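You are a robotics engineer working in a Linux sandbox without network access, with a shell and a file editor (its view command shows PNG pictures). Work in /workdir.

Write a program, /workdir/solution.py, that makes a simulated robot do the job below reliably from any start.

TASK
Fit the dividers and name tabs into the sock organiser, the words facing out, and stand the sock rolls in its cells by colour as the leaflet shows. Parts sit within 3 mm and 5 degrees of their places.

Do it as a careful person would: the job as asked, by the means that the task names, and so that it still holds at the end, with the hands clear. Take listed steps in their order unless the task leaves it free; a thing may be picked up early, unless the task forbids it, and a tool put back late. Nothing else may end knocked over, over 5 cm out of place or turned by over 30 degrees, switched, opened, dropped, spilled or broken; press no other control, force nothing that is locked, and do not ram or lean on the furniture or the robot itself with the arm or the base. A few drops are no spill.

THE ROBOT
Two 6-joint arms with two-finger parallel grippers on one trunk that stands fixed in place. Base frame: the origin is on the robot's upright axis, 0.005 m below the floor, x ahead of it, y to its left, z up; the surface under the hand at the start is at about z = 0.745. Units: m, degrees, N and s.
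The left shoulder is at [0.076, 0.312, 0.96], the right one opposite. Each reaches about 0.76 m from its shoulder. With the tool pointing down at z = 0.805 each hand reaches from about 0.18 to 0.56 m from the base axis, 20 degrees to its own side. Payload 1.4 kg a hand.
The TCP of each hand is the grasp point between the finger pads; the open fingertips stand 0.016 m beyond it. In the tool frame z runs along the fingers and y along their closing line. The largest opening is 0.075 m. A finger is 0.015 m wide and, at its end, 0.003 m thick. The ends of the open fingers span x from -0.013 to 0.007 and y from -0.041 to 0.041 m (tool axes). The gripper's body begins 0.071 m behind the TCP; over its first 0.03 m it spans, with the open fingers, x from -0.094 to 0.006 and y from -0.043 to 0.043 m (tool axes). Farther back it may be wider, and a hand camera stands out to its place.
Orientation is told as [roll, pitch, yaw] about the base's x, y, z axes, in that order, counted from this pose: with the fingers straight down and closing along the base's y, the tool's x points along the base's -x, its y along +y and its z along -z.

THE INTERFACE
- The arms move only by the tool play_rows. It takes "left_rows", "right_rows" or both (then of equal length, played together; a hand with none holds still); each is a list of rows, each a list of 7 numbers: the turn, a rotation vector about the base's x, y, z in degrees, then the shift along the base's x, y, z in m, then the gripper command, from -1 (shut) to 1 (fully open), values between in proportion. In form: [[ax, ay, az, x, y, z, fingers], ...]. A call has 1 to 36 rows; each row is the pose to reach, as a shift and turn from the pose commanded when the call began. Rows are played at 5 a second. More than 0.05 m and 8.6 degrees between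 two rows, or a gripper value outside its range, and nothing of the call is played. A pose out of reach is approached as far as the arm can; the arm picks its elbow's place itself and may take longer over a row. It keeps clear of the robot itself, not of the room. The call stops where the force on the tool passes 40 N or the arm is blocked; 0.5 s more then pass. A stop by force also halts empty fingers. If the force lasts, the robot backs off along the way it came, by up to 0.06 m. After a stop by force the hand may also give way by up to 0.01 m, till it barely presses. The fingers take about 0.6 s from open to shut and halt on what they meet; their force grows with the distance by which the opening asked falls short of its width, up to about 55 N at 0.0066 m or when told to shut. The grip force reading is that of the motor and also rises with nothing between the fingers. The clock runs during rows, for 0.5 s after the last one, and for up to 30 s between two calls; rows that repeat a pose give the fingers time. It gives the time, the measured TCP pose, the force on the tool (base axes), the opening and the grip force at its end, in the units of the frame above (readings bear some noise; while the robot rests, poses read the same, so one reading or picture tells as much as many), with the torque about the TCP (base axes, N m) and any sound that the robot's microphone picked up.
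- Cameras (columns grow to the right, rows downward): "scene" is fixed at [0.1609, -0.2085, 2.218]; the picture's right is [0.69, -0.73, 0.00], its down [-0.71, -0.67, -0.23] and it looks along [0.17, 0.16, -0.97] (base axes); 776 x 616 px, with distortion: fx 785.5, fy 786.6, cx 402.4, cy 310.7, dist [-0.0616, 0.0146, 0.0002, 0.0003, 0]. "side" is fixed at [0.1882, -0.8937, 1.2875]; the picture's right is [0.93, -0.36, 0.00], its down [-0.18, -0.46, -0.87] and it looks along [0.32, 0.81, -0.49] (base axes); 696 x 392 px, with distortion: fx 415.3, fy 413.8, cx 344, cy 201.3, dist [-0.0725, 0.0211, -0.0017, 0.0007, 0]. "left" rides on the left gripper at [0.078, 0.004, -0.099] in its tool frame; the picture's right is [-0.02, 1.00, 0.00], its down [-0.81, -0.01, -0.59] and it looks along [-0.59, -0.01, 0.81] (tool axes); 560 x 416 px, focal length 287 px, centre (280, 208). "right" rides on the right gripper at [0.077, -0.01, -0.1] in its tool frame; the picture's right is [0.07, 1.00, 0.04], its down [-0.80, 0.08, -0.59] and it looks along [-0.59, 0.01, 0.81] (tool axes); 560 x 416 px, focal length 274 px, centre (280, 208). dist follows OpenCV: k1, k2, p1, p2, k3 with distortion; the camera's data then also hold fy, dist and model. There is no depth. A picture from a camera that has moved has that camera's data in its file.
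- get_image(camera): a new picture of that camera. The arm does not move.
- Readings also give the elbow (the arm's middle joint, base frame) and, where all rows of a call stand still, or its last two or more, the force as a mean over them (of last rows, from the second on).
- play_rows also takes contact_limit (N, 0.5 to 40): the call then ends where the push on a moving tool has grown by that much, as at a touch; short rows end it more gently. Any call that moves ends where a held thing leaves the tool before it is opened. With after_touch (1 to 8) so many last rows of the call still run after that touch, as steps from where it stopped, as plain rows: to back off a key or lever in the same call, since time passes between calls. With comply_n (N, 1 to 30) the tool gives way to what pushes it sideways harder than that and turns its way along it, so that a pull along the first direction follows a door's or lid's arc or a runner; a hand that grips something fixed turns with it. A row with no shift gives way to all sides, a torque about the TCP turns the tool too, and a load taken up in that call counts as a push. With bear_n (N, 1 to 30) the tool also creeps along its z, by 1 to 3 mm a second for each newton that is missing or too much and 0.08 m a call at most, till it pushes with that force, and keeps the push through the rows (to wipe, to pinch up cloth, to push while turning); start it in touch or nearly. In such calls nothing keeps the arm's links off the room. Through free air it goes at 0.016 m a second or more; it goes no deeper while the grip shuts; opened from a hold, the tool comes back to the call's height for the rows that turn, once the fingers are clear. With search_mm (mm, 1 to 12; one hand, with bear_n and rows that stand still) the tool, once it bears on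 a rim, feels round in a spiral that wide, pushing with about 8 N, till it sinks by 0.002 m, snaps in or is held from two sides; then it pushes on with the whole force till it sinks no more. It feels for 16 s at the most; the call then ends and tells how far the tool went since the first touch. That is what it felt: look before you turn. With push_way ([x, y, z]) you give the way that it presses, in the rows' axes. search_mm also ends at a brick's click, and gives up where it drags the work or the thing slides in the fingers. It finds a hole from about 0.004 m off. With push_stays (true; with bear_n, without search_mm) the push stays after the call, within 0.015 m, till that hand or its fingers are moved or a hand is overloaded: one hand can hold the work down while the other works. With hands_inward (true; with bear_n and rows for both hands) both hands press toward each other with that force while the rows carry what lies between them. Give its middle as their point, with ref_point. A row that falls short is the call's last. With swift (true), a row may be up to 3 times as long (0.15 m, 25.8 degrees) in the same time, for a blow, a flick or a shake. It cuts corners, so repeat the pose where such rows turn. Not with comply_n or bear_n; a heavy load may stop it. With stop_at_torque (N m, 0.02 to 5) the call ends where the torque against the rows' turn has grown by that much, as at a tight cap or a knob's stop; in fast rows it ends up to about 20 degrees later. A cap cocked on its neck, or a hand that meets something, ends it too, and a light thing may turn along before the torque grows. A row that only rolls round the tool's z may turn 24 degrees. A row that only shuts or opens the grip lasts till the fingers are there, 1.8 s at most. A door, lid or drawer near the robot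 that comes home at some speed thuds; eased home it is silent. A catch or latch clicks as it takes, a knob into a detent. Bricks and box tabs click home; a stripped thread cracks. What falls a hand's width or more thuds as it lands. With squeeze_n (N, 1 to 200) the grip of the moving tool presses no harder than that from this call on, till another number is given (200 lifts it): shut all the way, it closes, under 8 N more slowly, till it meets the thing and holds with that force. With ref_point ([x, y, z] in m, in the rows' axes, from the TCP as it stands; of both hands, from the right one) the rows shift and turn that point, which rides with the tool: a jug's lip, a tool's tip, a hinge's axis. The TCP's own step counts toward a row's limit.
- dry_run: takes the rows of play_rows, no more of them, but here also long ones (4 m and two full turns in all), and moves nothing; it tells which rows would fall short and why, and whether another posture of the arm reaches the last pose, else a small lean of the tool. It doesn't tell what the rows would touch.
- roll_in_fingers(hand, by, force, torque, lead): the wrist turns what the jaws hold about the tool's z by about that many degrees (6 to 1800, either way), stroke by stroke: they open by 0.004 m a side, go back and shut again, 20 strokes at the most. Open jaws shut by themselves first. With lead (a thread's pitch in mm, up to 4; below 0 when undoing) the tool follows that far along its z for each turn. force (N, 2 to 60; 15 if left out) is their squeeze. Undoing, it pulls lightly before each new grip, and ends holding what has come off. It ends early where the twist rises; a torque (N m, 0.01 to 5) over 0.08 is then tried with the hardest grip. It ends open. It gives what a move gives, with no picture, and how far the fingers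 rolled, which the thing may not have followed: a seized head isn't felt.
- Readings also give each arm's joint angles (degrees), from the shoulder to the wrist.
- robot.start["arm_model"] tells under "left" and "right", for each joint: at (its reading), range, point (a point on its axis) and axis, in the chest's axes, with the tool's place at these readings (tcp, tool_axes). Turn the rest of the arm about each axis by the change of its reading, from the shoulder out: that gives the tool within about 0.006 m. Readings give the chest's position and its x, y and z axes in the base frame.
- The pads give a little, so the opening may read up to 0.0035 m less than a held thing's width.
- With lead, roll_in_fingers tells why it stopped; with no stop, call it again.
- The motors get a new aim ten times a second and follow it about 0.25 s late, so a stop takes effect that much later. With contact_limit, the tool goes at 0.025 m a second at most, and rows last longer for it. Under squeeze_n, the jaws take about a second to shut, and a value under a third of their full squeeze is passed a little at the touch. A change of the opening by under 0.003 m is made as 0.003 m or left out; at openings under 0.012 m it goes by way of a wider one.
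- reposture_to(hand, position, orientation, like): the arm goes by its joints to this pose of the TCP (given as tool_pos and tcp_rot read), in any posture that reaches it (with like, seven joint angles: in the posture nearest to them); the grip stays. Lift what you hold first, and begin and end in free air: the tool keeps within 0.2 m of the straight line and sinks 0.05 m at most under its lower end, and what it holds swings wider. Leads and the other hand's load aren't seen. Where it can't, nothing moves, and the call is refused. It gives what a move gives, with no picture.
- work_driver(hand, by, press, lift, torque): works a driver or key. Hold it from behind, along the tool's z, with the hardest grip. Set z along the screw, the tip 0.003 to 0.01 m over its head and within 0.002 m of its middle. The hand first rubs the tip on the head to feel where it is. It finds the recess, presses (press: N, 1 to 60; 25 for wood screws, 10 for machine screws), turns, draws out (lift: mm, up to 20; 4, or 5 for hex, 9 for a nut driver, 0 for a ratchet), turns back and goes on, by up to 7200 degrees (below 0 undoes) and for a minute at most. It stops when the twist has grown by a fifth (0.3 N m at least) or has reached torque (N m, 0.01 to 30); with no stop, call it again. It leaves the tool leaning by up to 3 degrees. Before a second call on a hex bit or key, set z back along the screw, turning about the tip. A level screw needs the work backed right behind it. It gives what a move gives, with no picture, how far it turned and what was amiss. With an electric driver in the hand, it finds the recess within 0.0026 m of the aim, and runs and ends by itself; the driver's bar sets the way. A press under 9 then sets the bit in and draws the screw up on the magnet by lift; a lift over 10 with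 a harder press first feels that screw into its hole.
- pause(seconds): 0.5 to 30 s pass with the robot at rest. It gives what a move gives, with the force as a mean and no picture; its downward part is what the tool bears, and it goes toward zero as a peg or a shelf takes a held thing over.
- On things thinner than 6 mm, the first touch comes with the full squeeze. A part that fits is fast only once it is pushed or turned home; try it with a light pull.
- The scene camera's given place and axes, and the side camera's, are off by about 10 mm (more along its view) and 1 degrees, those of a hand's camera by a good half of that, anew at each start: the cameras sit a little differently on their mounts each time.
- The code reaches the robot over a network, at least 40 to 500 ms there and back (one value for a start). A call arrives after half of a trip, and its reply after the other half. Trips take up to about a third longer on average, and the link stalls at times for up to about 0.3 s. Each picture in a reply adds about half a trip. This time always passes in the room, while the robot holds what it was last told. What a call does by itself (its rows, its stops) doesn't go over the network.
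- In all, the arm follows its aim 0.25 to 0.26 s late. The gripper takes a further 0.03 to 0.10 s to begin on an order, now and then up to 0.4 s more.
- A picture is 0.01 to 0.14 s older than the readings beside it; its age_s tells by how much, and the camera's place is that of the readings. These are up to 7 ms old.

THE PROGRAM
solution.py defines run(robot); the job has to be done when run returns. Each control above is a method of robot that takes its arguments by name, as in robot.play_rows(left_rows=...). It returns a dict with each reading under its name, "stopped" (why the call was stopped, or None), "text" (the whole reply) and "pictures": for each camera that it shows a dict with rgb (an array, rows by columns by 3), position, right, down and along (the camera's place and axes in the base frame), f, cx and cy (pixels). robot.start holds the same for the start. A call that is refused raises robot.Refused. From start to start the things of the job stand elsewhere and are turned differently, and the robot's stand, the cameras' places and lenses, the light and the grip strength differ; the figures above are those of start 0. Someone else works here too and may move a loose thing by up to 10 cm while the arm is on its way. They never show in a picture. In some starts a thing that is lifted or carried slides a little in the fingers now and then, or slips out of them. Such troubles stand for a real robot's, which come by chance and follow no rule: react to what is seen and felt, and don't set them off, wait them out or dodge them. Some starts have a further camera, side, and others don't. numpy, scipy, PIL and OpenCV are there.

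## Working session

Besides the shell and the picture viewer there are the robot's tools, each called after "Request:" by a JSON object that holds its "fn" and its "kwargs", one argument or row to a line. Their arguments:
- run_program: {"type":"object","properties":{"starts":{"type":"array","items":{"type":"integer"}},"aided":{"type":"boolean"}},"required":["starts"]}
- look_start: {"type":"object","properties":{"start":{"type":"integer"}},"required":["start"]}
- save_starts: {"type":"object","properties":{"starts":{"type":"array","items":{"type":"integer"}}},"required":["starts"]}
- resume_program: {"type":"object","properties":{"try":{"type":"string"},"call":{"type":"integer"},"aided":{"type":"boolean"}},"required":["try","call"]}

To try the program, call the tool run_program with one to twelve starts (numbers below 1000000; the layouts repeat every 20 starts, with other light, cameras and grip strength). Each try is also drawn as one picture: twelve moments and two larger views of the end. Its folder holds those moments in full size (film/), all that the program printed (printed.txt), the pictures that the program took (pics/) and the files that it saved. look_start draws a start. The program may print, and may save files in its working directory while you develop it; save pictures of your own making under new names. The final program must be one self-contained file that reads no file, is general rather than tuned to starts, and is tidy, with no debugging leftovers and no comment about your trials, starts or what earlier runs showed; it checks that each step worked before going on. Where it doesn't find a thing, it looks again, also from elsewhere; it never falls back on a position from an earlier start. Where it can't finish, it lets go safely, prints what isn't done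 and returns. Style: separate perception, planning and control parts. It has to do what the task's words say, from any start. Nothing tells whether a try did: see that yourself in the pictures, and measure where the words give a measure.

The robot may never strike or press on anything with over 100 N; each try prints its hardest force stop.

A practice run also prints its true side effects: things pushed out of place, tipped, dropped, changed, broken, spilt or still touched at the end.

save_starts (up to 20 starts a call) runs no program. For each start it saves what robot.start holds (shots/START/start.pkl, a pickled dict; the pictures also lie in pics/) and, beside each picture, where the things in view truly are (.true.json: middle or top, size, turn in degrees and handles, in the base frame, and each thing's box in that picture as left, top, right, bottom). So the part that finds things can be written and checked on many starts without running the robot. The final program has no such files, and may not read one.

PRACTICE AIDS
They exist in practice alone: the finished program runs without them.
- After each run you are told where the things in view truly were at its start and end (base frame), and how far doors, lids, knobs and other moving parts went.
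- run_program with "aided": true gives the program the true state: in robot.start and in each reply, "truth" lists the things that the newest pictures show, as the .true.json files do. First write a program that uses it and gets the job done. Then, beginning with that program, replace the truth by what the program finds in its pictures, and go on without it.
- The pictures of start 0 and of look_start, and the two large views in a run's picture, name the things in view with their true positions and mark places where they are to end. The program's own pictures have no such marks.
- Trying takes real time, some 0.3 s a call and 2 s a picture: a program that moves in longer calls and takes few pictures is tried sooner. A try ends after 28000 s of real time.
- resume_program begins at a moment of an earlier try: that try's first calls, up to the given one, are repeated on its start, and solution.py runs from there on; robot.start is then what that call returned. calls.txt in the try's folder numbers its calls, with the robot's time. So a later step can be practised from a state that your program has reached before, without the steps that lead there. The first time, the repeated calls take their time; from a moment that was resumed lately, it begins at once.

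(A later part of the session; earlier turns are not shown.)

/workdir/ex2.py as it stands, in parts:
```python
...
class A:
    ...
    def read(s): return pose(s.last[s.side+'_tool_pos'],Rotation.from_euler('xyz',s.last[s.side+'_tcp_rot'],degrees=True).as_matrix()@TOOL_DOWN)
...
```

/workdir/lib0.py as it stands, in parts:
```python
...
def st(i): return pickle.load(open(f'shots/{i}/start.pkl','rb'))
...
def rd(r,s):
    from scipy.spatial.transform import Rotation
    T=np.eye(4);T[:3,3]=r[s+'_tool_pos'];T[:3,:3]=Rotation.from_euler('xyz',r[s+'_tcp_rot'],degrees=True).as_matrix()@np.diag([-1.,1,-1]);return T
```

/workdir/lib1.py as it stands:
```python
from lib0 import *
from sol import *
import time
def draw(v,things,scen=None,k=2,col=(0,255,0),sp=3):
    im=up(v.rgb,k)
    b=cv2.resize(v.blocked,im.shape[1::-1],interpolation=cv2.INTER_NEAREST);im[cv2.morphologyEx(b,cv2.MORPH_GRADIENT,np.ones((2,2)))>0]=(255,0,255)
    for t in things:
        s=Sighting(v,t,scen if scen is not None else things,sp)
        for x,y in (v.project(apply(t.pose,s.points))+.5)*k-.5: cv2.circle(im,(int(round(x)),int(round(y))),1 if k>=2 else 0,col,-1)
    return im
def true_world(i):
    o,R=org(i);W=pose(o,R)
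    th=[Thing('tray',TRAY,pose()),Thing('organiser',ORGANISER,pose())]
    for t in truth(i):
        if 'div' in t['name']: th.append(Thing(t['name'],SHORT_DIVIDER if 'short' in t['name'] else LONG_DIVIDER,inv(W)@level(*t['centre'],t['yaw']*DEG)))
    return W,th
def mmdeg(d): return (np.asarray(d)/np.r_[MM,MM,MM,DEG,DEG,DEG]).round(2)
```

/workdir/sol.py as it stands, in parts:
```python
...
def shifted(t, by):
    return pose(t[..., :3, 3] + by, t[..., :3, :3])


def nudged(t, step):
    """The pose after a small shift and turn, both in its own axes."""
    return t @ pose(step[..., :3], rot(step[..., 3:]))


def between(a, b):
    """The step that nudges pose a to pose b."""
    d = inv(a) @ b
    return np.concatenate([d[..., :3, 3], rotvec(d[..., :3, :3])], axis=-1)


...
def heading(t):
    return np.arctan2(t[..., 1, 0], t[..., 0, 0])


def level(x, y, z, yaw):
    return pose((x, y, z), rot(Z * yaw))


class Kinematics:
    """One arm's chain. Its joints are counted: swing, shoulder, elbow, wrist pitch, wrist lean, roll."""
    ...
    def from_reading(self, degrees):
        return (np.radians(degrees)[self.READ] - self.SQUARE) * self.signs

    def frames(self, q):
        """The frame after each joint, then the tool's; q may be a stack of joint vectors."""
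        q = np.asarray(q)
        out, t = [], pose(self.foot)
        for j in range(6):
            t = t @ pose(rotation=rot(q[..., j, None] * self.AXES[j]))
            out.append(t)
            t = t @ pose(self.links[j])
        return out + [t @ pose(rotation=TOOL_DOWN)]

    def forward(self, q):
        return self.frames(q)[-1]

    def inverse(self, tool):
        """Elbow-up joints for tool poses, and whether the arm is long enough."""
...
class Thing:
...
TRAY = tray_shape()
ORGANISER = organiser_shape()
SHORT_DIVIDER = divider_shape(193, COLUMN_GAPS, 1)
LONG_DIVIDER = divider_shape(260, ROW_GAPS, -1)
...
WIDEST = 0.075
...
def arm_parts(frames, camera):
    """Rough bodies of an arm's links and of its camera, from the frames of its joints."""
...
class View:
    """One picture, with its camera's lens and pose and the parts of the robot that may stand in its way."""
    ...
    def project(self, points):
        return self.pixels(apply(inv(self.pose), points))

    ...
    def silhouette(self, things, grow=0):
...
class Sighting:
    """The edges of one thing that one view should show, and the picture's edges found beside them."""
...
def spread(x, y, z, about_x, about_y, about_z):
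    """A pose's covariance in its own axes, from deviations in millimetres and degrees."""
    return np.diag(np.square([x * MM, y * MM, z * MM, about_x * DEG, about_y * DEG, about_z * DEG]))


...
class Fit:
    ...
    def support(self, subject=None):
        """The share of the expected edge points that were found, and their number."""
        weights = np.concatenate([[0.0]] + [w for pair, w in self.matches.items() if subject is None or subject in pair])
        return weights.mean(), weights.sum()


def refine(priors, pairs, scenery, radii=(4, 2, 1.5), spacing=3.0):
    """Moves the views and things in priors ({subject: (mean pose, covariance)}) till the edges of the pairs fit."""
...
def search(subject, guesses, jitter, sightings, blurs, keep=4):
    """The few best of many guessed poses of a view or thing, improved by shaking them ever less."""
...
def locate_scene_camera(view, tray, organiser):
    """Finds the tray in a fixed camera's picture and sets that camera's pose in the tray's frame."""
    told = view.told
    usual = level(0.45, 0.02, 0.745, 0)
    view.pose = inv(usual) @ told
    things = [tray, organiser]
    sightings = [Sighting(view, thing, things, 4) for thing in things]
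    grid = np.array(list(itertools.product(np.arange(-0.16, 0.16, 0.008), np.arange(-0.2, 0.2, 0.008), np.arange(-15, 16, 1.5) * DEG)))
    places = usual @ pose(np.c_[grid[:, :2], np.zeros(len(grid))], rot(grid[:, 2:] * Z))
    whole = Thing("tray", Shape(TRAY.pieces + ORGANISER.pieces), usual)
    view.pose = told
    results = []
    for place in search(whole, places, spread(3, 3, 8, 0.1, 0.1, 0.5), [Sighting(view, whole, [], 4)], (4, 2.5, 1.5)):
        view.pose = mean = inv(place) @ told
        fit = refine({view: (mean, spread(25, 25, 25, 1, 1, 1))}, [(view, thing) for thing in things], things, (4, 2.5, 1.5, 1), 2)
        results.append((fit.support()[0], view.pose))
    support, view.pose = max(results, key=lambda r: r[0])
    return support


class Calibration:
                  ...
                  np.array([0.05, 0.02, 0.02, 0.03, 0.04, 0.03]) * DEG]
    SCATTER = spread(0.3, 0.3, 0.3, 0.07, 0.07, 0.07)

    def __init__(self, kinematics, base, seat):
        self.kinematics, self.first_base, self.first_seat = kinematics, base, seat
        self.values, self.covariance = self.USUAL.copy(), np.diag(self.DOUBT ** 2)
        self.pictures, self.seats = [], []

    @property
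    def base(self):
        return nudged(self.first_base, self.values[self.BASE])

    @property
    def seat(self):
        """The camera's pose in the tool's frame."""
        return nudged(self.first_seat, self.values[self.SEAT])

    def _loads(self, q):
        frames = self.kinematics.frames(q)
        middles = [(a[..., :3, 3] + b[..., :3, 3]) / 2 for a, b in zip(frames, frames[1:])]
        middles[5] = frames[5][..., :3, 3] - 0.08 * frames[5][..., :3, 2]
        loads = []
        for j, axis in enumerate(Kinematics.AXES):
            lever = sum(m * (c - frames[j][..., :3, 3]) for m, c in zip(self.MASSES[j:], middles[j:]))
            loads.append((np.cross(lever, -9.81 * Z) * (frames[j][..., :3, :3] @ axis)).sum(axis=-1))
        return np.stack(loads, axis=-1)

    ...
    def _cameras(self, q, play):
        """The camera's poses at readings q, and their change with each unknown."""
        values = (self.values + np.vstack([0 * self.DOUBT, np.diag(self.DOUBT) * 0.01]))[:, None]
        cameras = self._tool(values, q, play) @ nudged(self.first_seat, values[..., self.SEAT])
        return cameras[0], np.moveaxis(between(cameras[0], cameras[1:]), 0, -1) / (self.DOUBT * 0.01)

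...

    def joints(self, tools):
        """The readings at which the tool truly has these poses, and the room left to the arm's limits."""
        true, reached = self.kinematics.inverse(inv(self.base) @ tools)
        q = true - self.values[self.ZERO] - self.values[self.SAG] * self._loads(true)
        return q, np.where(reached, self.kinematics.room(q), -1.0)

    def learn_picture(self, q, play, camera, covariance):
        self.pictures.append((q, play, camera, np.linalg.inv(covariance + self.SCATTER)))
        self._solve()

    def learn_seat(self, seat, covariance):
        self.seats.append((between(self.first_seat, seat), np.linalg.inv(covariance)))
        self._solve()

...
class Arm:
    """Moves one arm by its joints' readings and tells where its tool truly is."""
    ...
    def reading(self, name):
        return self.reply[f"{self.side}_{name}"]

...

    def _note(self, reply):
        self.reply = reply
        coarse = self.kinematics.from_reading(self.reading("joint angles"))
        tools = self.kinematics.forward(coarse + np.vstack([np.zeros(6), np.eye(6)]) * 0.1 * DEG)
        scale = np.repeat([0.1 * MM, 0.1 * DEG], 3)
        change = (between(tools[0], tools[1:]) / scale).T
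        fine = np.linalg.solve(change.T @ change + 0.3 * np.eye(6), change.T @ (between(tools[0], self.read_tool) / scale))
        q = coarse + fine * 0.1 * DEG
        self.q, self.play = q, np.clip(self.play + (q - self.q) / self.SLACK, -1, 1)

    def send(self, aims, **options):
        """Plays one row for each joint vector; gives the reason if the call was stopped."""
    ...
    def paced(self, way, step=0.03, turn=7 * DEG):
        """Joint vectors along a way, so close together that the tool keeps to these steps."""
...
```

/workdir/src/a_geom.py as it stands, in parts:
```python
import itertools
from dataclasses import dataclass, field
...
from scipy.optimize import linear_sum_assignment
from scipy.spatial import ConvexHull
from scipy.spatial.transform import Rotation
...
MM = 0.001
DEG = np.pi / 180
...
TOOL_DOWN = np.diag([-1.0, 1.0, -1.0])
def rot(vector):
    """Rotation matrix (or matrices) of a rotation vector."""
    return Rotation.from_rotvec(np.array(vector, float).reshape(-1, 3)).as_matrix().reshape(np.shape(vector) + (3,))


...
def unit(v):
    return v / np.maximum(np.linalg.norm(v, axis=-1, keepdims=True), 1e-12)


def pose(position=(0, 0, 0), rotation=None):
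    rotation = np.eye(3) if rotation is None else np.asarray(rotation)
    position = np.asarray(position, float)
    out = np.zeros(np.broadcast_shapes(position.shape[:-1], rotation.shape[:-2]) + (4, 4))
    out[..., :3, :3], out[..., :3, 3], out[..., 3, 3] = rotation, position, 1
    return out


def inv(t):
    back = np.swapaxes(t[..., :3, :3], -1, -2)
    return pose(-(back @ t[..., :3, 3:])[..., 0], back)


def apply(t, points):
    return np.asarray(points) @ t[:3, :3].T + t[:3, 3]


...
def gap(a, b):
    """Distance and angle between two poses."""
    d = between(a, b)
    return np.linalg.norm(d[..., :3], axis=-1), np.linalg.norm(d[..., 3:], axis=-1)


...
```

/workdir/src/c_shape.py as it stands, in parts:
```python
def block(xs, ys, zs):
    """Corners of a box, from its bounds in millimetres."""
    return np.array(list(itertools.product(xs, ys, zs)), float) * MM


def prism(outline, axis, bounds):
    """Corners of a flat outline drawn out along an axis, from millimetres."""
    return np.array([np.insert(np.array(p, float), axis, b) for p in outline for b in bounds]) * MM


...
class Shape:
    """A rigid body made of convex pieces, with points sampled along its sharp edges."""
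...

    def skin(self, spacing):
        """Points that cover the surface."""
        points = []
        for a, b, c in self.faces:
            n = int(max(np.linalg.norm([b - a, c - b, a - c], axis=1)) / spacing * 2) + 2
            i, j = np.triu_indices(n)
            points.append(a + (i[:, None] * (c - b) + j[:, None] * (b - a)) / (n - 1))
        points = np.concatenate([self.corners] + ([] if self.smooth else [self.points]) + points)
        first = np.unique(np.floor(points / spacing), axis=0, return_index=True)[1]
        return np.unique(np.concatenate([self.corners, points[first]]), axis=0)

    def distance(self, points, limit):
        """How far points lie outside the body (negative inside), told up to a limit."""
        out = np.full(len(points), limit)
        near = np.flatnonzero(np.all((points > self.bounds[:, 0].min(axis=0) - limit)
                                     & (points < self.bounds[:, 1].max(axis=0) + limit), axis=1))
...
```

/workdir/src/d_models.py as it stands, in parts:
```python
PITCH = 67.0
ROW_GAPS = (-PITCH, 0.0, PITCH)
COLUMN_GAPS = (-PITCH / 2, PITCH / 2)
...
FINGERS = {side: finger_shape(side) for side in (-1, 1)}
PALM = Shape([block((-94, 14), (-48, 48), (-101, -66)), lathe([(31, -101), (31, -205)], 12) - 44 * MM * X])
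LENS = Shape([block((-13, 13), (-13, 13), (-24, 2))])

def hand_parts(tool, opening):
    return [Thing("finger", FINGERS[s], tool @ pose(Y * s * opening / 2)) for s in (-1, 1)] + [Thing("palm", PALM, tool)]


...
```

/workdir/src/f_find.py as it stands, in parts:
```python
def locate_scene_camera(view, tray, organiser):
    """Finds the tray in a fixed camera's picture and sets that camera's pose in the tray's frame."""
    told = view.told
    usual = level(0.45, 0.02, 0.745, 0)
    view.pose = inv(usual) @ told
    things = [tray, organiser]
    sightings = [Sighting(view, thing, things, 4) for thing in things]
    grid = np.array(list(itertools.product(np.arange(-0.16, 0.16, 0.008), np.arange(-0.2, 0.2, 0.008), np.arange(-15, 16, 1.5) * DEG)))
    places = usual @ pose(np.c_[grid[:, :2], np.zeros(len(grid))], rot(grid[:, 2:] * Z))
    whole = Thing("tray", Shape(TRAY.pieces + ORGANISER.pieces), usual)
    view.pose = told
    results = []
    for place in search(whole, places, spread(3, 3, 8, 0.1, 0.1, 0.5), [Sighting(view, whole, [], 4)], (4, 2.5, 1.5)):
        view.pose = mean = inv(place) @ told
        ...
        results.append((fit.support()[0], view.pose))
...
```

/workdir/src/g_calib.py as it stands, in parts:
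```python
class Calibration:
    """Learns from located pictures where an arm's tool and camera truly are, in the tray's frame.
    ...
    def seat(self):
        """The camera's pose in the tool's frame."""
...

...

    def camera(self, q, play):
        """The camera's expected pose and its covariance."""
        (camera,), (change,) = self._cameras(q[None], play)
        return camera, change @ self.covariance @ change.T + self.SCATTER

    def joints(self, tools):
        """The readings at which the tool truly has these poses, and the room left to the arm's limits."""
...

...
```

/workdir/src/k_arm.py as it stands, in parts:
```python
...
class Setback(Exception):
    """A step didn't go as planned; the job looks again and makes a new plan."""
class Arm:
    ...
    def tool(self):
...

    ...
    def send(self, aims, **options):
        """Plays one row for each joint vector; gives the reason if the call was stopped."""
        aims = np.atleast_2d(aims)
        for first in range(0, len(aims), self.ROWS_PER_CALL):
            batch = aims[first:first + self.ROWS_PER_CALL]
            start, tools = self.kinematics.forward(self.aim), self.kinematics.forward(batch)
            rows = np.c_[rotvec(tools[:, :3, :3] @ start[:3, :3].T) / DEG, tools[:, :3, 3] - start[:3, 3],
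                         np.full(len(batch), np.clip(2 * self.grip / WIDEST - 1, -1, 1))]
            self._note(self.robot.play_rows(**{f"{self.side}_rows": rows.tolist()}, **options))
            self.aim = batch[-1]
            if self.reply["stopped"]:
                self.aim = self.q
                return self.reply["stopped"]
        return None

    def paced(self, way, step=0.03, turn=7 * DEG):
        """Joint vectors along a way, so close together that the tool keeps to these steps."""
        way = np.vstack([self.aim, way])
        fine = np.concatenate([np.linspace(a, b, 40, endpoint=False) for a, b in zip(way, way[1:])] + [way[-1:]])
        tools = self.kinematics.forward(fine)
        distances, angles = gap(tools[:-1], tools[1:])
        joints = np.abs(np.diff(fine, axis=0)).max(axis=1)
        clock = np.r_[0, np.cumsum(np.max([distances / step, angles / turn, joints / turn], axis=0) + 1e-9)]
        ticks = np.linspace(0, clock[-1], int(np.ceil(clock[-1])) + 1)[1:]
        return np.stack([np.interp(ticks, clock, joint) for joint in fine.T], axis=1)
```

```bash
cd /workdir && cut -c1-150 runs/007*/printed.txt | head -45
```

```text
26.691790301871936
arrive lag [ 0.01  0.16 -0.90  0.58  0.17  0.27] pos [1.70 1.70 2.60] F [-2.4, -2.2, 0.6] None None
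above lag [ 0.04 -0.32 -0.24  0.30  0.19  0.17] pos [  0.60   1.30 -67.10] F [0.2, 0.6, 0.6] None None
touch 3 lag [0.00 0.00 0.00 0.00 0.00 0.00] pos [  0.30  -0.10 -69.30] F [-1.1, -0.1, 0.5] None stopped in row 2 (right hand): the force on the tool c
["right joints allow a turn about the tool's z of: [80.0, -160.0]", "stopped in row 2 (right hand): the force on the tool changed by as much as was as
hold lag [ 0.07 -0.02  0.00  0.01 -0.00  0.02] pos [  0.00   0.20 -69.20] F [0.5, 0.3, -0.1] [0.74, 0.51, -0.53] None
up lag [0.04 0.36 0.10 0.26 0.02 0.26] pos [-2.10 -1.40 -2.30] F [-2.0, -2.3, -1.9] None None
above lag [ 0.09 -0.46 -0.16  0.40 -0.03 -0.19] pos [  0.30   1.00 -66.60] F [0.1, 0.1, 1.5] None None
touch 6 lag [0.00 0.00 0.00 0.00 0.00 0.00] pos [  0.80   1.60 -88.20] F [0.7, 0.9, 0.5] None stopped in row 8 (right hand): the force on the tool cha
["right joints allow a turn about the tool's z of: [80.0, -160.0]", "stopped in row 8 (right hand): the force on the tool changed by as much as was as
hold lag [ 0.07  0.01  0.02 -0.00 -0.14  0.02] pos [  0.60   1.50 -88.40] F [-0.3, 0.3, -0.1] [-0.01, -0.41, 0.6] None
up lag [ 0.06  0.03  0.89 -0.45 -0.14 -0.06] pos [-2.70 -2.00 -3.60] F [-0.5, -0.9, -0.5] None None
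above lag [ 0.08 -0.21 -0.16  0.29 -0.13 -0.18] pos [  0.30   0.50 -68.20] F [0.0, -0.8, 0.7] None None
touch 10 lag [0.00 0.00 0.00 0.00 0.00 0.00] pos [ -1.80  -1.00 -87.20] F [0.1, -0.1, 0.7] None stopped in row 11 (right hand): the force on the tool 
["right joints allow a turn about the tool's z of: [80.0, -160.0]", "stopped in row 11 (right hand): the force on the tool changed by as much as was a
hold lag [-0.00  0.03  0.17 -0.44  0.03  0.00] pos [ -1.40  -0.60 -88.10] F [0.0, 1.5, 0.1] [0.71, 0.27, 0.31] None
up lag [-0.09  0.19  1.24 -1.38 -0.09  0.07] pos [-1.00 -1.80 -6.30] F [-1.5, -0.9, -1.5] None None
above lag [-0.10 -0.37  0.35 -0.70 -0.06 -0.01] pos [  1.90   0.40 -69.30] F [-0.2, -0.7, 0.4] None None
press lag [-0.03 -0.30  0.51 -0.94 -0.05 -0.07] pos [  1.40   0.70 -74.30] F [0.7, 0.9, 1.6] None None
press lag [ 0.09 -0.23  0.38 -0.88 -0.05 -0.09] pos [  1.20   1.50 -78.30] F [-2.7, -3.6, 2.4] None None
press lag [-0.01 -0.22  0.23 -0.72 -0.05 -0.09] pos [  1.90   1.20 -81.80] F [-0.5, -0.8, 2.2] None None
press lag [ 0.03 -0.43  0.36 -0.66 -0.06 -0.04] pos [  1.40   1.10 -84.90] F [-0.5, 0.2, 0.3] None None
press lag [ 0.05 -0.36  0.19 -0.56 -0.05 -0.14] pos [  1.70   1.60 -88.80] F [0.1, 0.6, 2.4] None None
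press lag [ 0.06 -0.88  0.05  0.09 -0.05 -0.14] pos [  1.80   1.70 -88.90] F [-0.5, -0.8, 2.9] None None
press lag [-0.01 -1.42 -0.04  0.68 -0.10 -0.09] pos [  2.20   1.30 -89.10] F [1.9, 0.7, 4.4] None None
press lag [ 0.16 -1.90 -0.18  1.34 -0.06 -0.16] pos [  1.40   2.20 -89.50] F [0.4, -1.8, 8.4] None None
press lag [ 0.01 -2.51 -0.18  1.99 -0.06 -0.10] pos [  1.70   1.20 -89.50] F [-1.0, -1.6, 10.9] None None
press lag [ 0.03 -3.04 -0.25  2.60 -0.05 -0.11] pos [  1.60   1.30 -89.80] F [-2.3, -2.5, 12.2] None None
press lag [ 0.02 -3.58 -0.33  3.23 -0.03 -0.11] pos [  1.60   1.30 -90.00] F [-3.4, -2.3, 14.8] None None
up lag [-0.09  0.14  0.95 -1.08 -0.00  0.08] pos [-0.70 -1.30 -4.80] F [1.1, 0.6, -0.5] None None
in lag [-1.97 -5.15  5.06 -0.21  0.04  1.99] pos [ -0.80  53.80 -51.80] F [-0.8, -1.1, -0.1] None None
push lag [-2.34 -5.75  6.17 -0.71  0.03  2.44] pos [ -0.80  53.70 -51.70] F [-1.5, -1.9, -0.3] None None
push lag [-2.71 -6.35  7.29 -1.24  0.03  2.80] pos [ -0.80  53.70 -51.70] F [-0.7, -2.5, 0.2] None None
push lag [-3.07 -6.96  8.44 -1.78  0.03  3.16] pos [ -0.80  53.70 -51.70] F [-1.2, -1.9, -0.1] None None
push lag [-3.42 -7.58  9.62 -2.33  0.03  3.52] pos [ -0.80  53.70 -51.70] F [-1.8, -1.3, 1.0] None None
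push lag [-3.77 -8.22 10.82 -2.90  0.03  3.87] pos [ -0.80  53.70 -51.70] F [-1.9, -1.3, -0.4] None None
push lag [-4.12 -8.86 12.05 -3.48  0.03  4.21] pos [ -0.80  53.70 -51.70] F [-1.2, -1.5, 0.4] None None
push lag [-4.46 -9.53 13.31 -4.08  0.03  4.55] pos [ -0.80  53.70 -51.70] F [-0.9, -2.0, -0.1] None None
push lag [ -4.80 -10.20  14.60  -4.69   0.03   4.89] pos [ -0.80  53.70 -51.70] F [-1.3, -1.2, 0.5] None None
push lag [ -5.13 -10.90  15.93  -5.32   0.03   5.22] pos [ -0.80  53.70 -51.70] F [-0.9, -1.2, 0.7] None None
push lag [ -5.46 -11.61  17.29  -5.97   0.03   5.55] pos [ -0.80  53.70 -51.70] F [-2.0, -2.2, 1.6] None None
push lag [ -5.78 -12.34  18.69  -6.64   0.03   5.88] pos [ -0.80  53.70 -51.70] F [-1.3, -1.7, 0.3] None None
push lag [ -6.10 -13.09  20.13  -7.34   0.03   6.20] pos [ -0.80  53.70 -51.70] F [-1.8, -2.1, -0.5] None None
push lag [ -6.42 -13.86  21.62  -8.05   0.03   6.51] pos [ -0.80  53.70 -51.70] F [-1.0, -1.4, -0.2] None None
push lag [ -6.73 -14.65  23.15  -8.79   0.03   6.83] pos [ -0.80  53.70 -51.70] F [-0.7, -2.4, 0.3] None None
```

```bash
cd /workdir
python3 - <<'E'
import re
s=open('src/g_calib.py').read()
s=s.replace('''    def camera(self, q, play):
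''','''    def frames(self, q):
        return [self.base @ frame for frame in self.kinematics.frames(q + self.values[self.ZERO])]

    def camera(self, q, play):
''')
open('src/g_calib.py','w').write(s)
s=open('src/d_models.py').read()
s=s.replace('''PITCH = 67.0
''','''TABLE = -6 * MM
PITCH = 67.0
''')
s=s.replace('''

def hand_parts''','''FINGERTIPS = {side: Shape([prism([(-6, 16), (7, 16), (7, 6), (-13, 6)], 1, (0, side * 3.2))]) for side in (-1, 1)}
SHELF = Shape([block((-100, 163), (-425, 425), (825, 893))])


def hand_parts''',1).replace(")])\nFINGERTIPS",")])\nFINGERTIPS")
open('src/d_models.py','w').write(s)
s=open('src/c_shape.py').read()
s=s.replace('''    def skin(self, spacing):''','''    @functools.cache
    def skin(self, spacing):''')
s=s.replace('''        points = np.concatenate([self.corners] + ([] if self.smooth else [self.points]) + points)
        first = np.unique(np.floor(points / spacing), axis=0, return_index=True)[1]
        return np.unique(np.concatenate([self.corners, points[first]]), axis=0)
''','''        points = np.concatenate([self.corners] + ([] if self.smooth else [self.points]) + points)
        tree, free = cKDTree(points), np.ones(len(points), bool)
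        for k in range(len(points)):
            if free[k]:
                free[tree.query_ball_point(points[k], 0.8 * spacing)] = False
                free[k] = True
        return points[free]
''')
open('src/c_shape.py','w').write(s)
s=open('src/a_geom.py').read()
s=s.replace('import itertools','import functools\nimport itertools').replace('import ConvexHull','import ConvexHull, cKDTree')
open('src/a_geom.py','w').write(s)
E
grep -n "FINGERTIPS" -B2 -A5 src/d_models.py
cat > src/h_space.py <<'E'
# =============================================================================
# Planning: free space, routes and places to look from
# =============================================================================

class Ground:
    """For every height, how far each spot is sideways from the things that stand higher."""

    CELL = 1.5 * MM
    CORNER, CELLS = np.array([-0.3, -0.66]), np.array([480, 880])

    def __init__(self, things):
        self.heights = np.full(self.CELLS, TABLE, np.float32)
        for thing in things:
            for piece, planes in zip(thing.shape.pieces, thing.shape.planes):
                self._raise(apply(thing.pose, piece), planes @ inv(thing.pose))

    def _raise(self, corners, planes):
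        low, high = self.cell(corners.min(axis=0)), self.cell(corners.max(axis=0))
        window = tuple(slice(a, b + 1) for a, b in zip(low, high))
        spots = np.moveaxis(np.mgrid[window], 0, -1) * self.CELL + self.CORNER
        slack = 0.5 * self.CELL * np.hypot(planes[:, 0], planes[:, 1])
        upward = planes[:, 2] >= 0
        at = (slack - spots @ planes[:, :2].T - planes[:, 3]) / (planes[:, 2] + np.where(upward, 1e-6, -1e-6))
        top, bottom = at[..., upward].min(axis=-1), at[..., ~upward].max(axis=-1)
        self.heights[window] = np.maximum(self.heights[window], np.where(top >= bottom, top, TABLE))

    def cell(self, points):
        index = np.clip(np.rint((points[..., :2] - self.CORNER) / self.CELL), 0, self.CELLS - 1).astype(int)
        return index[..., 0], index[..., 1]

    def height(self, points):
        return self.heights[self.cell(points)]

    @functools.cached_property
    def _layers(self):
        levels = np.rint(self.heights / MM)
        steps = np.unique(levels)
        layers = [cv2.convertScaleAbs(cv2.distanceTransform((levels < step).astype(np.uint8), cv2.DIST_L2, 5), alpha=4)
                  for step in steps]
        return steps * MM, np.array(layers + [np.full_like(layers[0], 255)])

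    def clearance(self, points, headroom):
        """Each point's sideways distance from whatever comes within the headroom below it."""
        steps, layers = self._layers
        return layers[(np.searchsorted(steps, points[..., 2] - headroom), *self.cell(points))] * (self.CELL / 4)

    def open_to(self, eyes, target):
        """Which of the eyes have a free line of sight to a point."""
        along = target + unit(eyes - target)[..., None, :] * np.arange(3, 150, 2)[:, None] * MM
        return np.all(self.height(along) < along[..., 2], axis=-1)


def carried(poses, points):
    """The points as each of many poses places them."""
    return points @ np.swapaxes(poses[..., :3, :3], -1, -2) + poses[..., None, :3, 3]


def hand_points(seat, opening):
    """Points on the fingers' ends, and sparser ones on the rest of the hand, in the tool's axes."""
    ends, rest = [], [PALM.skin(0.014), apply(seat, LENS.skin(0.01)), np.linspace((0, 0, -0.12), seat[:3, 3], 8)]
    for side in (-1, 1):
        fine, coarse = (FINGERS[side].skin(spacing) + Y * side * opening / 2 for spacing in (0.004, 0.009))
        ends += [fine[fine[:, 2] > -0.03], FINGERTIPS[side].skin(0.003) + Y * side * opening / 2]
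        rest.append(coarse[coarse[:, 2] <= -0.03])
    return np.concatenate(ends), np.concatenate(rest)


def arm_balls(frames):
    """Centres of balls of 55 mm radius that together cover an arm and its hand."""
    at = [frame[..., :3, 3] for frame in frames]
    forearm = (frames[2] @ (0.06, 0, 0.06, 1))[..., :3]
    links = [np.linspace(a, b, n, axis=-2) for a, b, n in ((at[1], at[2], 6), (forearm, at[3], 5), (at[4], at[5], 2))]
    hand = np.array([(-44, 0, -150), (-50, 30, -75), (-50, -30, -75), (-10, 0, -25), (45, 0, -110)]) * MM
    return np.concatenate(links + [carried(frames[6], hand)], axis=-2)


class Space:
    """The room that one arm has among the things, the robot's shelf and the other arm."""

    LEAST_ROOM = 2.5 * DEG

    def __init__(self, calibration, ground, others=np.zeros((0, 3))):
        self.calibration, self.ground, self.others = calibration, ground, others

    def hand_clearance(self, tools, opening, headroom=1.5 * MM):
        """The hand's least distance from anything, at each tool pose."""
        ends, rest = (carried(tools, points) for points in hand_points(self.calibration.seat, opening))
        low, high = SHELF.bounds[0]
        by_base = apply(inv(self.calibration.base), rest)
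        to_shelf = np.maximum(low - by_base, by_base - high).max(axis=-1)
        to_stem = np.hypot(*np.moveaxis(by_base[..., :2] - self.calibration.kinematics.foot[:2], -1, 0)) - 0.06
        around = np.minimum(self.ground.clearance(rest, headroom + 5 * MM), np.minimum(to_shelf, to_stem) - 6 * MM)
        return np.minimum(self.ground.clearance(ends, headroom).min(axis=-1), around.min(axis=-1) - 5 * MM)

    def arm_clearance(self, q, load=np.zeros((0, 3))):
        """The least distance of this arm, and of its load's points, from the other arm."""
        frames = self.calibration.frames(q)
        balls = np.concatenate([arm_balls(frames), carried(frames[6], load[::8])], axis=-2)
        return np.linalg.norm(balls[..., None, :] - self.others, axis=-1).min(axis=(-1, -2), initial=1.0) - 0.11

    def clearance(self, q, opening, load=np.zeros((0, 3)), headroom=10 * MM):
        tools = self.calibration.tool(q)
        of_load = self.ground.clearance(carried(tools, load), headroom).min(axis=-1, initial=1.0)
        return np.min([self.hand_clearance(tools, opening, headroom), of_load, self.arm_clearance(q, load)], axis=0)

    def route(self, start, goal, opening, load):
        """Joint vectors that lead freely to the goal: straight if it can be, else over raised or drawn-in postures."""
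        limits = self.calibration.kinematics.limits + (self.LEAST_ROOM, -self.LEAST_ROOM)

        def raised(q, shoulder, elbow=0):
            return np.clip(q + np.array([0, -shoulder, elbow, (shoulder - elbow) / 2, 0, 0]) * DEG, *limits.T)

        middle = (start + goal) / 2
        ways = [[goal]]
        for up, fold in ((4, 0), (8, 0), (14, 2), (22, 8), (35, 25), (45, 20)):
            ways += [[raised(middle, up, fold), goal], [raised(start, up, fold), raised(goal, up, fold), goal]]
        ends = self.calibration.tool(np.array([start, goal]))
        best = (0.0, None)
        for way in ways:
            q = np.concatenate([np.linspace(a, b, int(np.abs(b - a).max() / DEG / 1.5) + 2)[1:] for a, b in zip([start] + way, way)])
            distances, angles = gap(ends[:, None], self.calibration.tool(q))
            share = np.clip((distances + 0.1 * angles).min(axis=0) / 0.05, 0, 1)
            q, share = q[share > 0.25], share[share > 0.25]
            if not len(q):
                return way
            safety = (self.clearance(q, opening, load, share[:, None] * 16 * MM) / (share * 16 * MM)).min()
            if safety >= 1:
                return way
            best = max(best, (safety, way), key=lambda option: option[0])
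        return best[1] if best[0] > 0.3 else None

    def viewpoints(self, target, distances, rng, count=3000):
        """Postures, and their cameras' poses, that show a point in the free part of the picture."""
        rise, around = np.arcsin(rng.uniform(0.45, 1, count)), rng.uniform(0, 2 * np.pi, count)
        turns = (rot(around[:, None] * Z) @ rot(-(np.pi / 2 + rise)[:, None] * Y)
                 @ rot(rng.uniform(0, 2 * np.pi, (count, 1)) * Z))
        cameras = pose(target - turns[:, :, 2] * rng.uniform(*distances, (count, 1)), turns @ rot(-17 * DEG * X))
        q, room = self.calibration.joints(cameras @ inv(self.calibration.seat))
        usable = (room > 2 * self.LEAST_ROOM) & (q[:, 1] > -30 * DEG) & self.ground.open_to(cameras[:, :3, 3], target)
        return q[usable], cameras[usable]

    def first_clear(self, q, opening, margin):
        """The first of the postures that keeps this far from everything."""
        for first in range(0, len(q), 40):
            batch = q[first:first + 40]
            clear = self.clearance(batch, opening, headroom=margin) > margin
            if clear.any():
                return batch[clear.argmax()]
        return None


E
python3 - <<'E'
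s=open('/workdir/src/k_arm.py').read()
a=s.index("            self.aim = batch[-1]\n");b=s.index("    def paced")
s=s[:a]+'''            way, self.aim = np.vstack([self.aim, batch]), batch[-1]
            if self.reply["stopped"]:
                line = np.concatenate([np.linspace(a, b, 20) for a, b in zip(way, way[1:])])
                distances, angles = gap(self.kinematics.forward(line), self.read_tool)
                self.aim = line[np.argmin(distances + 0.01 * angles)]
                return self.reply["stopped"]
            if "out of reach" in self.reply["text"]:
                self.aim = self.q
                raise Setback(f"the {self} fell short of its aim")
        return None

'''+s[b:]
open('/workdir/src/k_arm.py','w').write(s)
E
python3 build.py; cat > t13.py <<'E'
from lib1 import *
W,th=true_world(1);t=time.time();g=Ground(th);print(time.time()-t);g._layers;print(time.time()-t,g._layers[0].shape)
d=st(1);k=Kinematics(d,'right');c=Calibration(k,inv(W),inv(rd(d,'right'))@View(d['pictures']['right']).told);S=Space(c,g)
print(k.limits/DEG,[len(x) for x in hand_points(c.seat,.07)],time.time()-t)
q,cam=S.viewpoints(np.array([0,0,.06]),(.2,.3),np.random.default_rng(0));print(len(q),time.time()-t)
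q1=S.first_clear(q,.075,.04);print(q1/DEG,time.time()-t)
print(S.route(k.from_reading(d['right_joint angles']),q1,.075,np.zeros((0,3))),time.time()-t)
v=View(d['pictures']['right']);v.pose=cam[0];print(v.project(np.array([[0,0,.06]])))
print(k.inverse(pose((0.2,-0.52,0.98),rot(-Z*50*DEG)@TOOL_DOWN))[0]/DEG)
E
python3 t13.py
```

```text
56-PALM = Shape([block((-94, 14), (-48, 48), (-101, -66)), lathe([(31, -101), (31, -205)], 12) - 44 * MM * X])
57-LENS = Shape([block((-13, 13), (-13, 13), (-24, 2))])
58:FINGERTIPS = {side: Shape([prism([(-6, 16), (7, 16), (7, 6), (-13, 6)], 1, (0, side * 3.2))]) for side in (-1, 1)}
59-SHELF = Shape([block((-100, 163), (-425, 425), (825, 893))])
60-
61-
62-def hand_parts(tool, opening):
63-    return [Thing("finger", FINGERS[s], tool @ pose(Y * s * opening / 2)) for s in (-1, 1)] + [Thing("palm", PALM, tool)]
0.019986629486083984
0.06199479103088379 (17,)
[[-148.  173.]
 [ -88.  118.]
 [ -88.   85.]
 [-178.   -2.]
 [ -88.   88.]
 [-118.  118.]] [630, 639] 0.11895489692687988
872 0.1343708038330078
[ 13.2975  33.4892 -10.3914 -12.6233  38.4289  61.8639] 0.13984060287475586
[array([ 0.2321,  0.5845, -0.1814, -0.2203,  0.6707,  1.0797])] 0.14612722396850586
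[[279.5    115.8725]]
[-56.4431   7.0209   7.1359 -14.1569  -0.       6.4431]
```

```bash
cd /workdir && python3 - <<'E'
s=open('src/f_find.py').read()
s=s.replace('''    view.pose = inv(usual) @ told
    things = [tray, organiser]
    sightings = [Sighting(view, thing, things, 4) for thing in things]
''','''    things = [tray, organiser]
''').replace("    view.pose = told\n    results","    results")
s+='''def locate_hand_camera(view, covariance, landmarks, scenery):
    """Corrects a view's expected pose by the things whose places are known."""
    expected, doubt = view.pose, np.sqrt(np.diag(covariance))
    guesses, radii = [expected], (3, 1.5, 1)
    if (doubt[:3].max() / 0.2 + doubt[3:].max()) * view.focal[0] > 2.5:
        steps = np.random.default_rng(0).multivariate_normal(np.zeros(6), 2 * covariance, 5000)
        sightings = [Sighting(view, thing, scenery, 6) for thing in landmarks]
        guesses, radii = search(view, nudged(expected, steps), covariance / 9, sightings, (6, 4, 2.5), 3), (5, 3, 1.5, 1)
    results = []
    for view.pose in guesses:
        fit = refine({view: (expected, 4 * covariance)}, [(view, thing) for thing in landmarks], scenery, radii, 4)
        results.append((fit, view.pose))
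    fit, view.pose = max(results, key=lambda result: result[0].support()[0])
    return fit


def locate_fingers(picture, seat, covariance, opening):
    """The camera's pose in the tool's frame, from where its picture shows the fingers."""
    view = View(picture)
    view.pose = seat
    fingers = hand_parts(pose(), opening)[:2]
    view.blocked = view.silhouette([Thing("palm", PALM, pose(Y * side * 0.025)) for side in (-1, 1)], 6)
    sightings = [Sighting(view, finger, fingers) for finger in fingers]
    steps = np.random.default_rng(0).multivariate_normal(np.zeros(6), 2 * covariance, 3000)
    view.pose = search(view, nudged(seat, steps), covariance / 9, sightings, (5, 3, 2), 2)[0]
    fit = refine({view: (seat, 9 * covariance)}, [(view, finger) for finger in fingers], fingers, (4, 2, 1.5))
    return view.pose, fit.covariance[view], fit.support()[0]


'''
open('src/f_find.py','w').write(s)
E
cat > src/l_crew.py <<'E'
class Scene:
    """What is known of the things on the table."""

    def __init__(self):
        self.tray, self.organiser = Thing("tray", TRAY, pose()), Thing("organiser", ORGANISER, pose())
        self.parts = []
        self._ground = (None, None)

    def standing(self, but=None):
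        return [thing for thing in [self.tray, self.organiser] + self.parts if thing is not but]

    def ground(self, but=None):
        things = self.standing(but)
        state = np.array([thing.pose for thing in things]).tobytes()
        if self._ground[0] != state:
            self._ground = (state, Ground(things))
        return self._ground[1]


class Crew:
    """Both arms and the cameras: gets about and looks."""

    PARKED = np.radians([80, 7, 7, -14, 0, 0])

    def __init__(self, robot, scene):
        self.robot, self.scene = robot, scene
        self.arms = [Arm(robot, "left"), Arm(robot, "right")]
        self.rng = np.random.default_rng(0)
        self.overhead = None

    def other(self, arm):
        return self.arms[arm is self.arms[0]]

    def space(self, arm, but=None):
        other = self.other(arm)
        return Space(arm.calibration, self.scene.ground(but), arm_balls(other.calibration.frames(other.q)))

    def parking(self, arm):
        return self.PARKED * (np.sign(arm.kinematics.foot[1]), 1, 1, 1, 1, 1)

    def travel(self, arm, goal):
        way = self.space(arm).route(arm.q, goal, max(arm.grip, arm.opening), np.zeros((0, 3)))
        if way is None:
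            raise Setback(f"there is no free way for the {arm}")
        if arm.send(arm.paced(way)):
            raise Setback(f"the {arm} was stopped on its way")

    def picture(self, camera):
        return self.robot.get_image(camera=camera)["pictures"][camera]

    def overview(self):
        view = View(self.picture("scene"))
        view.pose = self.overhead
        view.blocked = view.silhouette([part for arm in self.arms for part in arm.hand() + arm.links()], 5)
        return view

    def look(self, arm):
        """A located picture from a hand's camera; the arm's calibration learns from it."""
        picture, other = self.picture(arm.side), self.other(arm)
        view = View(picture)
        expected, covariance = arm.calibration.camera(arm.q, arm.play)
        view.pose = expected
        view.blocked = (view.silhouette(arm.hand(), 4 if arm.calibration.seats else 16)
                        | view.silhouette(other.hand(), 4) | view.silhouette(other.links(), 6))
        fit = locate_hand_camera(view, covariance, [self.scene.tray, self.scene.organiser], self.scene.standing())
        share, count = fit.support()
        log("look", arm.side, round(share, 2), round(count), (between(expected, view.pose) / np.repeat([MM, DEG], 3)).round(2))
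        if share > 0.3 and count > 40:
            arm.calibration.learn_picture(arm.q, arm.play, view.pose, 2 * fit.covariance[view])
        else:
            view.pose = expected
        view.picture = picture
        return view

    def set_up(self):
        """Finds the tray, then learns each arm's true geometry from a few unlike views of it."""
        for arm in self.arms:
            arm.send(arm.paced(self.parking(arm)))
        view = View(self.picture("scene"))
        if locate_scene_camera(view, self.scene.tray, self.scene.organiser) < 0.35:
            raise Setback("the tray with the organiser isn't seen")
        self.overhead = view.pose
        base = level(0, 0, 0, heading(view.pose @ inv(view.told)))
        base = shifted(base, view.pose[:3, 3] - apply(base, view.told[:3, 3]))
        for arm in self.arms:
            seat = inv(arm.read_tool) @ View(self.picture(arm.side)).told
            arm.calibration = Calibration(arm.kinematics, base, seat)
        return view

    def calibrate(self, arm):
        calibration = arm.calibration
        for turn, opening in enumerate((WIDEST, WIDEST, WIDEST, WIDEST, 0.05, 0.025, 0.05, WIDEST)):
            space = self.space(arm)
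            target = np.array([-0.02, np.sign(arm.kinematics.foot[1]) * (0.0, 0.06, 0.12)[turn % 3], 0.075])
            q, _ = space.viewpoints(target, (0.2, 0.3) if turn < 2 else (0.14, 0.28), self.rng)
            q = q[:400]
            worth = calibration.worth(q) if turn else calibration.tool(q)[:, 2, 2] * -10
            arm.grip = opening
            self.travel(arm, space.first_clear(q[np.argsort(0.5 * np.abs(q - arm.q).max(axis=1) - worth)], WIDEST, 0.03 if turn else 0.06))
            view = self.look(arm)
            if turn >= 3:
                seat, covariance, share = locate_fingers(view.picture, calibration.seat, calibration.seat_doubt, arm.opening)
                log("fingers", round(share, 2), (between(pose(), calibration.seat @ inv(seat)) / np.repeat([MM, DEG], 3)).round(2))
                if share > 0.4:
                    calibration.learn_seat(seat, 3 * covariance)


E
python3 - <<'E'
s=open('/workdir/src/g_calib.py').read()
s=s.replace('''    def _loads(self, q):''','''    @property
    def seat_doubt(self):
        return self.covariance[self.SEAT, self.SEAT] + spread(1, 1, 1, 0.2, 0.2, 0.2)

    def _loads(self, q):''')
s=s.replace('''    def joints(self, tools):''','''    def worth(self, q):
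        """How much a picture from each of these postures would teach."""
        changes = self._cameras(q, 0.0)[1]
        return np.linalg.slogdet(changes @ self.covariance @ np.swapaxes(changes, 1, 2) + self.SCATTER)[1]

    def joints(self, tools):''')
open('/workdir/src/g_calib.py','w').write(s)
s=open('/workdir/src/k_arm.py').read()
s=s.replace('''    def _note(self, reply):''','''    def hand(self):
        return hand_parts(self.tool, self.opening)

    def links(self):
        return arm_parts(self.calibration.frames(self.q), self.tool @ self.calibration.seat)

    def _note(self, reply):''')
open('/workdir/src/k_arm.py','w').write(s)
E
cat > /workdir/build.py <<'E'
import glob,sys,re
src=''.join(open(f).read() for f in sorted(glob.glob('src/*.py')))
dev=open('dev.py').read()
open('sol.py','w').write(src+dev)
if len(sys.argv)>1:
    if sys.argv[1]=='final':
        out=re.sub(r'(?m)^\s*(log|keep)\(.*\n','',src).rstrip()+'\n'
    else: out=src+dev+''.join('\n\n'+open(f).read() for f in sys.argv[1:] if f!='dev')
    open('solution.py','w').write(out)
E
cat > /workdir/dev.py <<'E'


import pickle,time
np.set_printoptions(precision=2,suppress=True,linewidth=170)
KEPT=[]
def log(*a): print(*a)
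def keep(name,view,**more):
    KEPT.append(dict(name=name,picture={k:v for k,v in view.picture.items()},pose=view.pose,blocked=np.packbits(view.blocked),**more))
E
cat > /workdir/ex5.py <<'E'
def run(robot):
    scene=Scene();crew=Crew(robot,scene);truth=robot.start['truth']
    try:
        crew.set_up();v=crew.overview();v.picture=crew.picture('scene');keep('scene',v,truth=truth)
        o=[t for t in truth if t['name']=='sock organiser'][0];W=level(*o['centre'][:2],o['foot_top_z'][0],(o['yaw']+90)*DEG)
        for t in truth:
            if 'div' in t['name']: scene.parts.append(Thing(t['name'],SHORT_DIVIDER if 'short' in t['name'] else LONG_DIVIDER,inv(W)@level(*t['centre'],t['yaw']*DEG)))
        blanket=Thing('b',Shape([block((-170,300),(110,480),(0,64))]),pose())
        G=Ground(scene.standing()+[blanket]);scene.ground=lambda but=None:G
        for arm in crew.arms:
            crew.calibrate(arm)
            print('base err',between(inv(W),arm.calibration.base)/np.repeat([MM,DEG],3))
            if arm.side=='right':
                jobs=[(t['name'],apply(inv(W),t['centre'])+Z*.01,(.13,.17),4) for t in truth if 'tab' in t['name']]+[('div',np.array([0,-.21,.05]),(.16,.25),2),('div',np.array([0,-.31,.05]),(.16,.25),2)]
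            else:
                jobs=[(t['name'],apply(inv(W),t['centre'])+Z*.04,(.13,.2),1) for t in truth if 'roll' in t['name']][::2]
            for name,p,dist,n in jobs:
                seen=[]
                for _ in range(n):
                    sp=crew.space(arm);q,cam=sp.viewpoints(p,dist,crew.rng);d=unit(cam[:,:3,3]-p)
                    cost=np.max([d@s for s in seen],axis=0) if seen else -d[:,2]
                    g=sp.first_clear(q[np.argsort(cost+.05*np.abs(q-arm.q).max(axis=1))],WIDEST,.02)
                    if g is None: print('no view',name);continue
                    crew.travel(arm,g);v=crew.look(arm);keep(name,v,side=arm.side,tool=arm.tool,target=p);seen.append(unit(v.pose[:3,3]-p))
            # touch the organiser's floor
            arm.grip=0.0
            for yaw,tilt in((0,10),(40,25)):
                T=pose((-.07,np.sign(arm.kinematics.foot[1])*.03,.04),rot(-Y*tilt*DEG)@rot(Z*yaw*DEG)@TOOL_DOWN)
                q,room=arm.calibration.joints(np.array([shifted(T,Z*z) for z in(.05,0,-.045)]))
                if room.min()<3*DEG or crew.space(arm).hand_clearance(shifted(T,-Z*.008)[None],0)[0]<.004: continue
                crew.travel(arm,q[0]);arm.send(arm.paced(q[1],.01));arm.send(arm.paced(q[2],.004),contact_limit=7)
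                print('touch',tilt,arm.tool[:3,3]/MM,'tip',apply(arm.tool,FINGERTIPS[1].corners)[:,2].min()/MM-8,arm.reading('force'));arm.send(arm.paced(q[0]))
            arm.grip=WIDEST;crew.travel(arm,crew.parking(arm))
    finally:
        pickle.dump(KEPT,open('log.pkl','wb'));print(' '*3000)
E
cd /workdir; python3 build.py ex5.py
```

```text
(no output)
```

Request:
{"fn": "run_program", "kwargs": {
  "starts": [2,10],
  "aided": true
}}

```text
start 2: the program crashed; ended at 51 s after 21 calls; force stops 0; side effects: none; picture: runs/008_start2/film.png
truly, at the start (base frame, m): sock organiser middle [0.437, 0.066, 0.767], turned -94.0 degrees; short divider middle [0.426, -0.078, 0.763], turned -177.0 degrees; short divider middle [0.423, -0.141, 0.763], turned 176.0 degrees; short divider middle [0.41, -0.182, 0.763], turned 177.0 degrees; long divider middle [0.417, -0.224, 0.763], turned 176.0 degrees; long divider middle [0.412, -0.247, 0.763], turned 177.0 degrees; yellow name tab middle [0.37, -0.334, 0.751], turned 64.0 degrees; orange name tab middle [0.462, -0.378, 0.749], turned 42.0 degrees; green name tab middle [0.274, -0.315, 0.749], turned 122.0 degrees; yellow sock roll middle [0.381, 0.252, 0.772], turned 85.0 degrees; yellow sock roll middle [0.485, 0.221, 0.772], turned -140.0 degrees; blue sock roll middle [0.345, 0.328, 0.772], turned -91.0 degrees; blue sock roll middle [0.321, 0.23, 0.772], turned -135.0 degrees; white sock roll middle [0.499, 0.297, 0.772], turned 145.0 degrees; white sock roll middle [0.66, 0.368, 0.766], turned 11.0 degrees; red sock roll middle [0.433, 0.405, 0.772], turned 4.0 degrees
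truly, at the end (base frame, m): sock organiser middle [0.437, 0.066, 0.767], turned -94.0 degrees; short divider middle [0.426, -0.078, 0.763], turned -177.0 degrees; short divider middle [0.423, -0.141, 0.763], turned 176.0 degrees; short divider middle [0.41, -0.182, 0.763], turned 177.0 degrees; long divider middle [0.417, -0.224, 0.763], turned 176.0 degrees; long divider middle [0.412, -0.247, 0.763], turned 177.0 degrees; yellow name tab middle [0.37, -0.334, 0.751], turned 64.0 degrees; orange name tab middle [0.462, -0.378, 0.749], turned 42.0 degrees; green name tab middle [0.274, -0.315, 0.749], turned 122.0 degrees; yellow sock roll middle [0.381, 0.252, 0.772], turned 85.0 degrees; yellow sock roll middle [0.485, 0.221, 0.772], turned -140.0 degrees; blue sock roll middle [0.345, 0.328, 0.772], turned -91.0 degrees; blue sock roll middle [0.321, 0.23, 0.772], turned -135.0 degrees; white sock roll middle [0.499, 0.297, 0.772], turned 145.0 degrees; white sock roll middle [0.66, 0.368, 0.766], turned 11.0 degrees; red sock roll middle [0.433, 0.405, 0.772], turned 4.0 degrees
                                                                                                                                                                                                                                                                                                                                                                                                                                                                                                                                                                                                                                                                                                                                                                                                                                                                                                                                                                                                                                                                                                                                                                                                                                                                                                                                             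                                                                                                                                                                                                                                                                                                                                                                                                             
Traceback (most recent call last):
  File "solution.py", line 1089, in run
    crew.calibrate(arm)
    ~~~~~~~~~~~~~~^^^^^
  File "solution.py", line 1060, in calibrate
    self.travel(arm, space.first_clear(q[np.argsort(0.5 * np.abs(q - arm.q).max(axis=1) - worth)], WIDEST, 0.03 if turn else 0.06))
    ~~~~~~~~~~~^^^^^^^^^^^^^^^^^^^^^^^^^^^^^^^^^^^^^^^^^^^^^^^^^^^^^^^^^^^^^^^^^^^^^^^^^^^^^^^^^^^^^^^^^^^^^^^^^^^^^^^^^^^^^^^^^^^^
  File "solution.py", line 1005, in travel
    raise Setback(f"there is no free way for the {arm}")
<run_path>.Setback: there is no free way for the left hand

start 10: the program crashed; ended at 164 s after 74 calls; force stops 0; side effects: none; picture: runs/008_start10/film.png
truly, at the start (base frame, m): sock organiser middle [0.406, 0.105, 0.777], turned -84.0 degrees; short divider middle [0.426, -0.044, 0.773], turned -174.0 degrees; short divider middle [0.428, -0.101, 0.773], turned -174.0 degrees; short divider middle [0.433, -0.143, 0.773], turned -174.0 degrees; long divider middle [0.437, -0.185, 0.773], turned -174.0 degrees; long divider middle [0.442, -0.226, 0.773], turned -174.0 degrees; yellow name tab middle [0.405, -0.342, 0.759], turned 84.0 degrees; orange name tab middle [0.528, -0.373, 0.759], turned 157.0 degrees; green name tab middle [0.316, -0.304, 0.758], turned 102.0 degrees; yellow sock roll middle [0.341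, 0.292, 0.782], turned -39.0 degrees; yellow sock roll middle [0.312, 0.456, 0.782], turned 102.0 degrees; blue sock roll middle [0.427, 0.375, 0.782], turned -123.0 degrees; blue sock roll middle [0.273, 0.387, 0.782], turned 107.0 degrees; white sock roll middle [0.356, 0.361, 0.782], turned 78.0 degrees; white sock roll middle [0.556, 0.587, 0.776], turned 66.0 degrees; red sock roll middle [0.427, 0.443, 0.782], turned 117.0 degrees
truly, at the end (base frame, m): sock organiser middle [0.406, 0.105, 0.777], turned -84.0 degrees; short divider middle [0.426, -0.044, 0.773], turned -174.0 degrees; short divider middle [0.428, -0.101, 0.773], turned -174.0 degrees; short divider middle [0.433, -0.143, 0.773], turned -174.0 degrees; long divider middle [0.437, -0.185, 0.773], turned -174.0 degrees; long divider middle [0.442, -0.226, 0.773], turned -174.0 degrees; yellow name tab middle [0.405, -0.342, 0.759], turned 84.0 degrees; orange name tab middle [0.528, -0.373, 0.759], turned 157.0 degrees; green name tab middle [0.316, -0.304, 0.758], turned 102.0 degrees; yellow sock roll middle [0.341, 0.292, 0.782], turned -39.0 degrees; yellow sock roll middle [0.312, 0.456, 0.782], turned 102.0 degrees; blue sock roll middle [0.427, 0.375, 0.782], turned -123.0 degrees; blue sock roll middle [0.273, 0.387, 0.782], turned 107.0 degrees; white sock roll middle [0.356, 0.361, 0.782], turned 78.0 degrees; white sock roll middle [0.556, 0.587, 0.776], turned 66.0 degrees; red sock roll middle [0.427, 0.443, 0.782], turned 117.0 degrees
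                                                                                                                                                                                                                                                                                                                                                                                                                                                                                                                                                                                                                                                                                                                                                                                                                                                                                                                                                                                                                                                                                                                                                                                                                                                                                                                                                                                                                                                                                                                                                                                                                                                                                                                                                                                                                                                                                                                                                                            
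Traceback (most recent call last):
  File "solution.py", line 1102, in run
    crew.travel(arm,g);v=crew.look(arm);keep(name,v,side=arm.side,tool=arm.tool,target=p);seen.append(unit(v.pose[:3,3]-p))
    ~~~~~~~~~~~^^^^^^^
  File "solution.py", line 1005, in travel
    raise Setback(f"there is no free way for the {arm}")
<run_path>.Setback: there is no free way for the right hand
```

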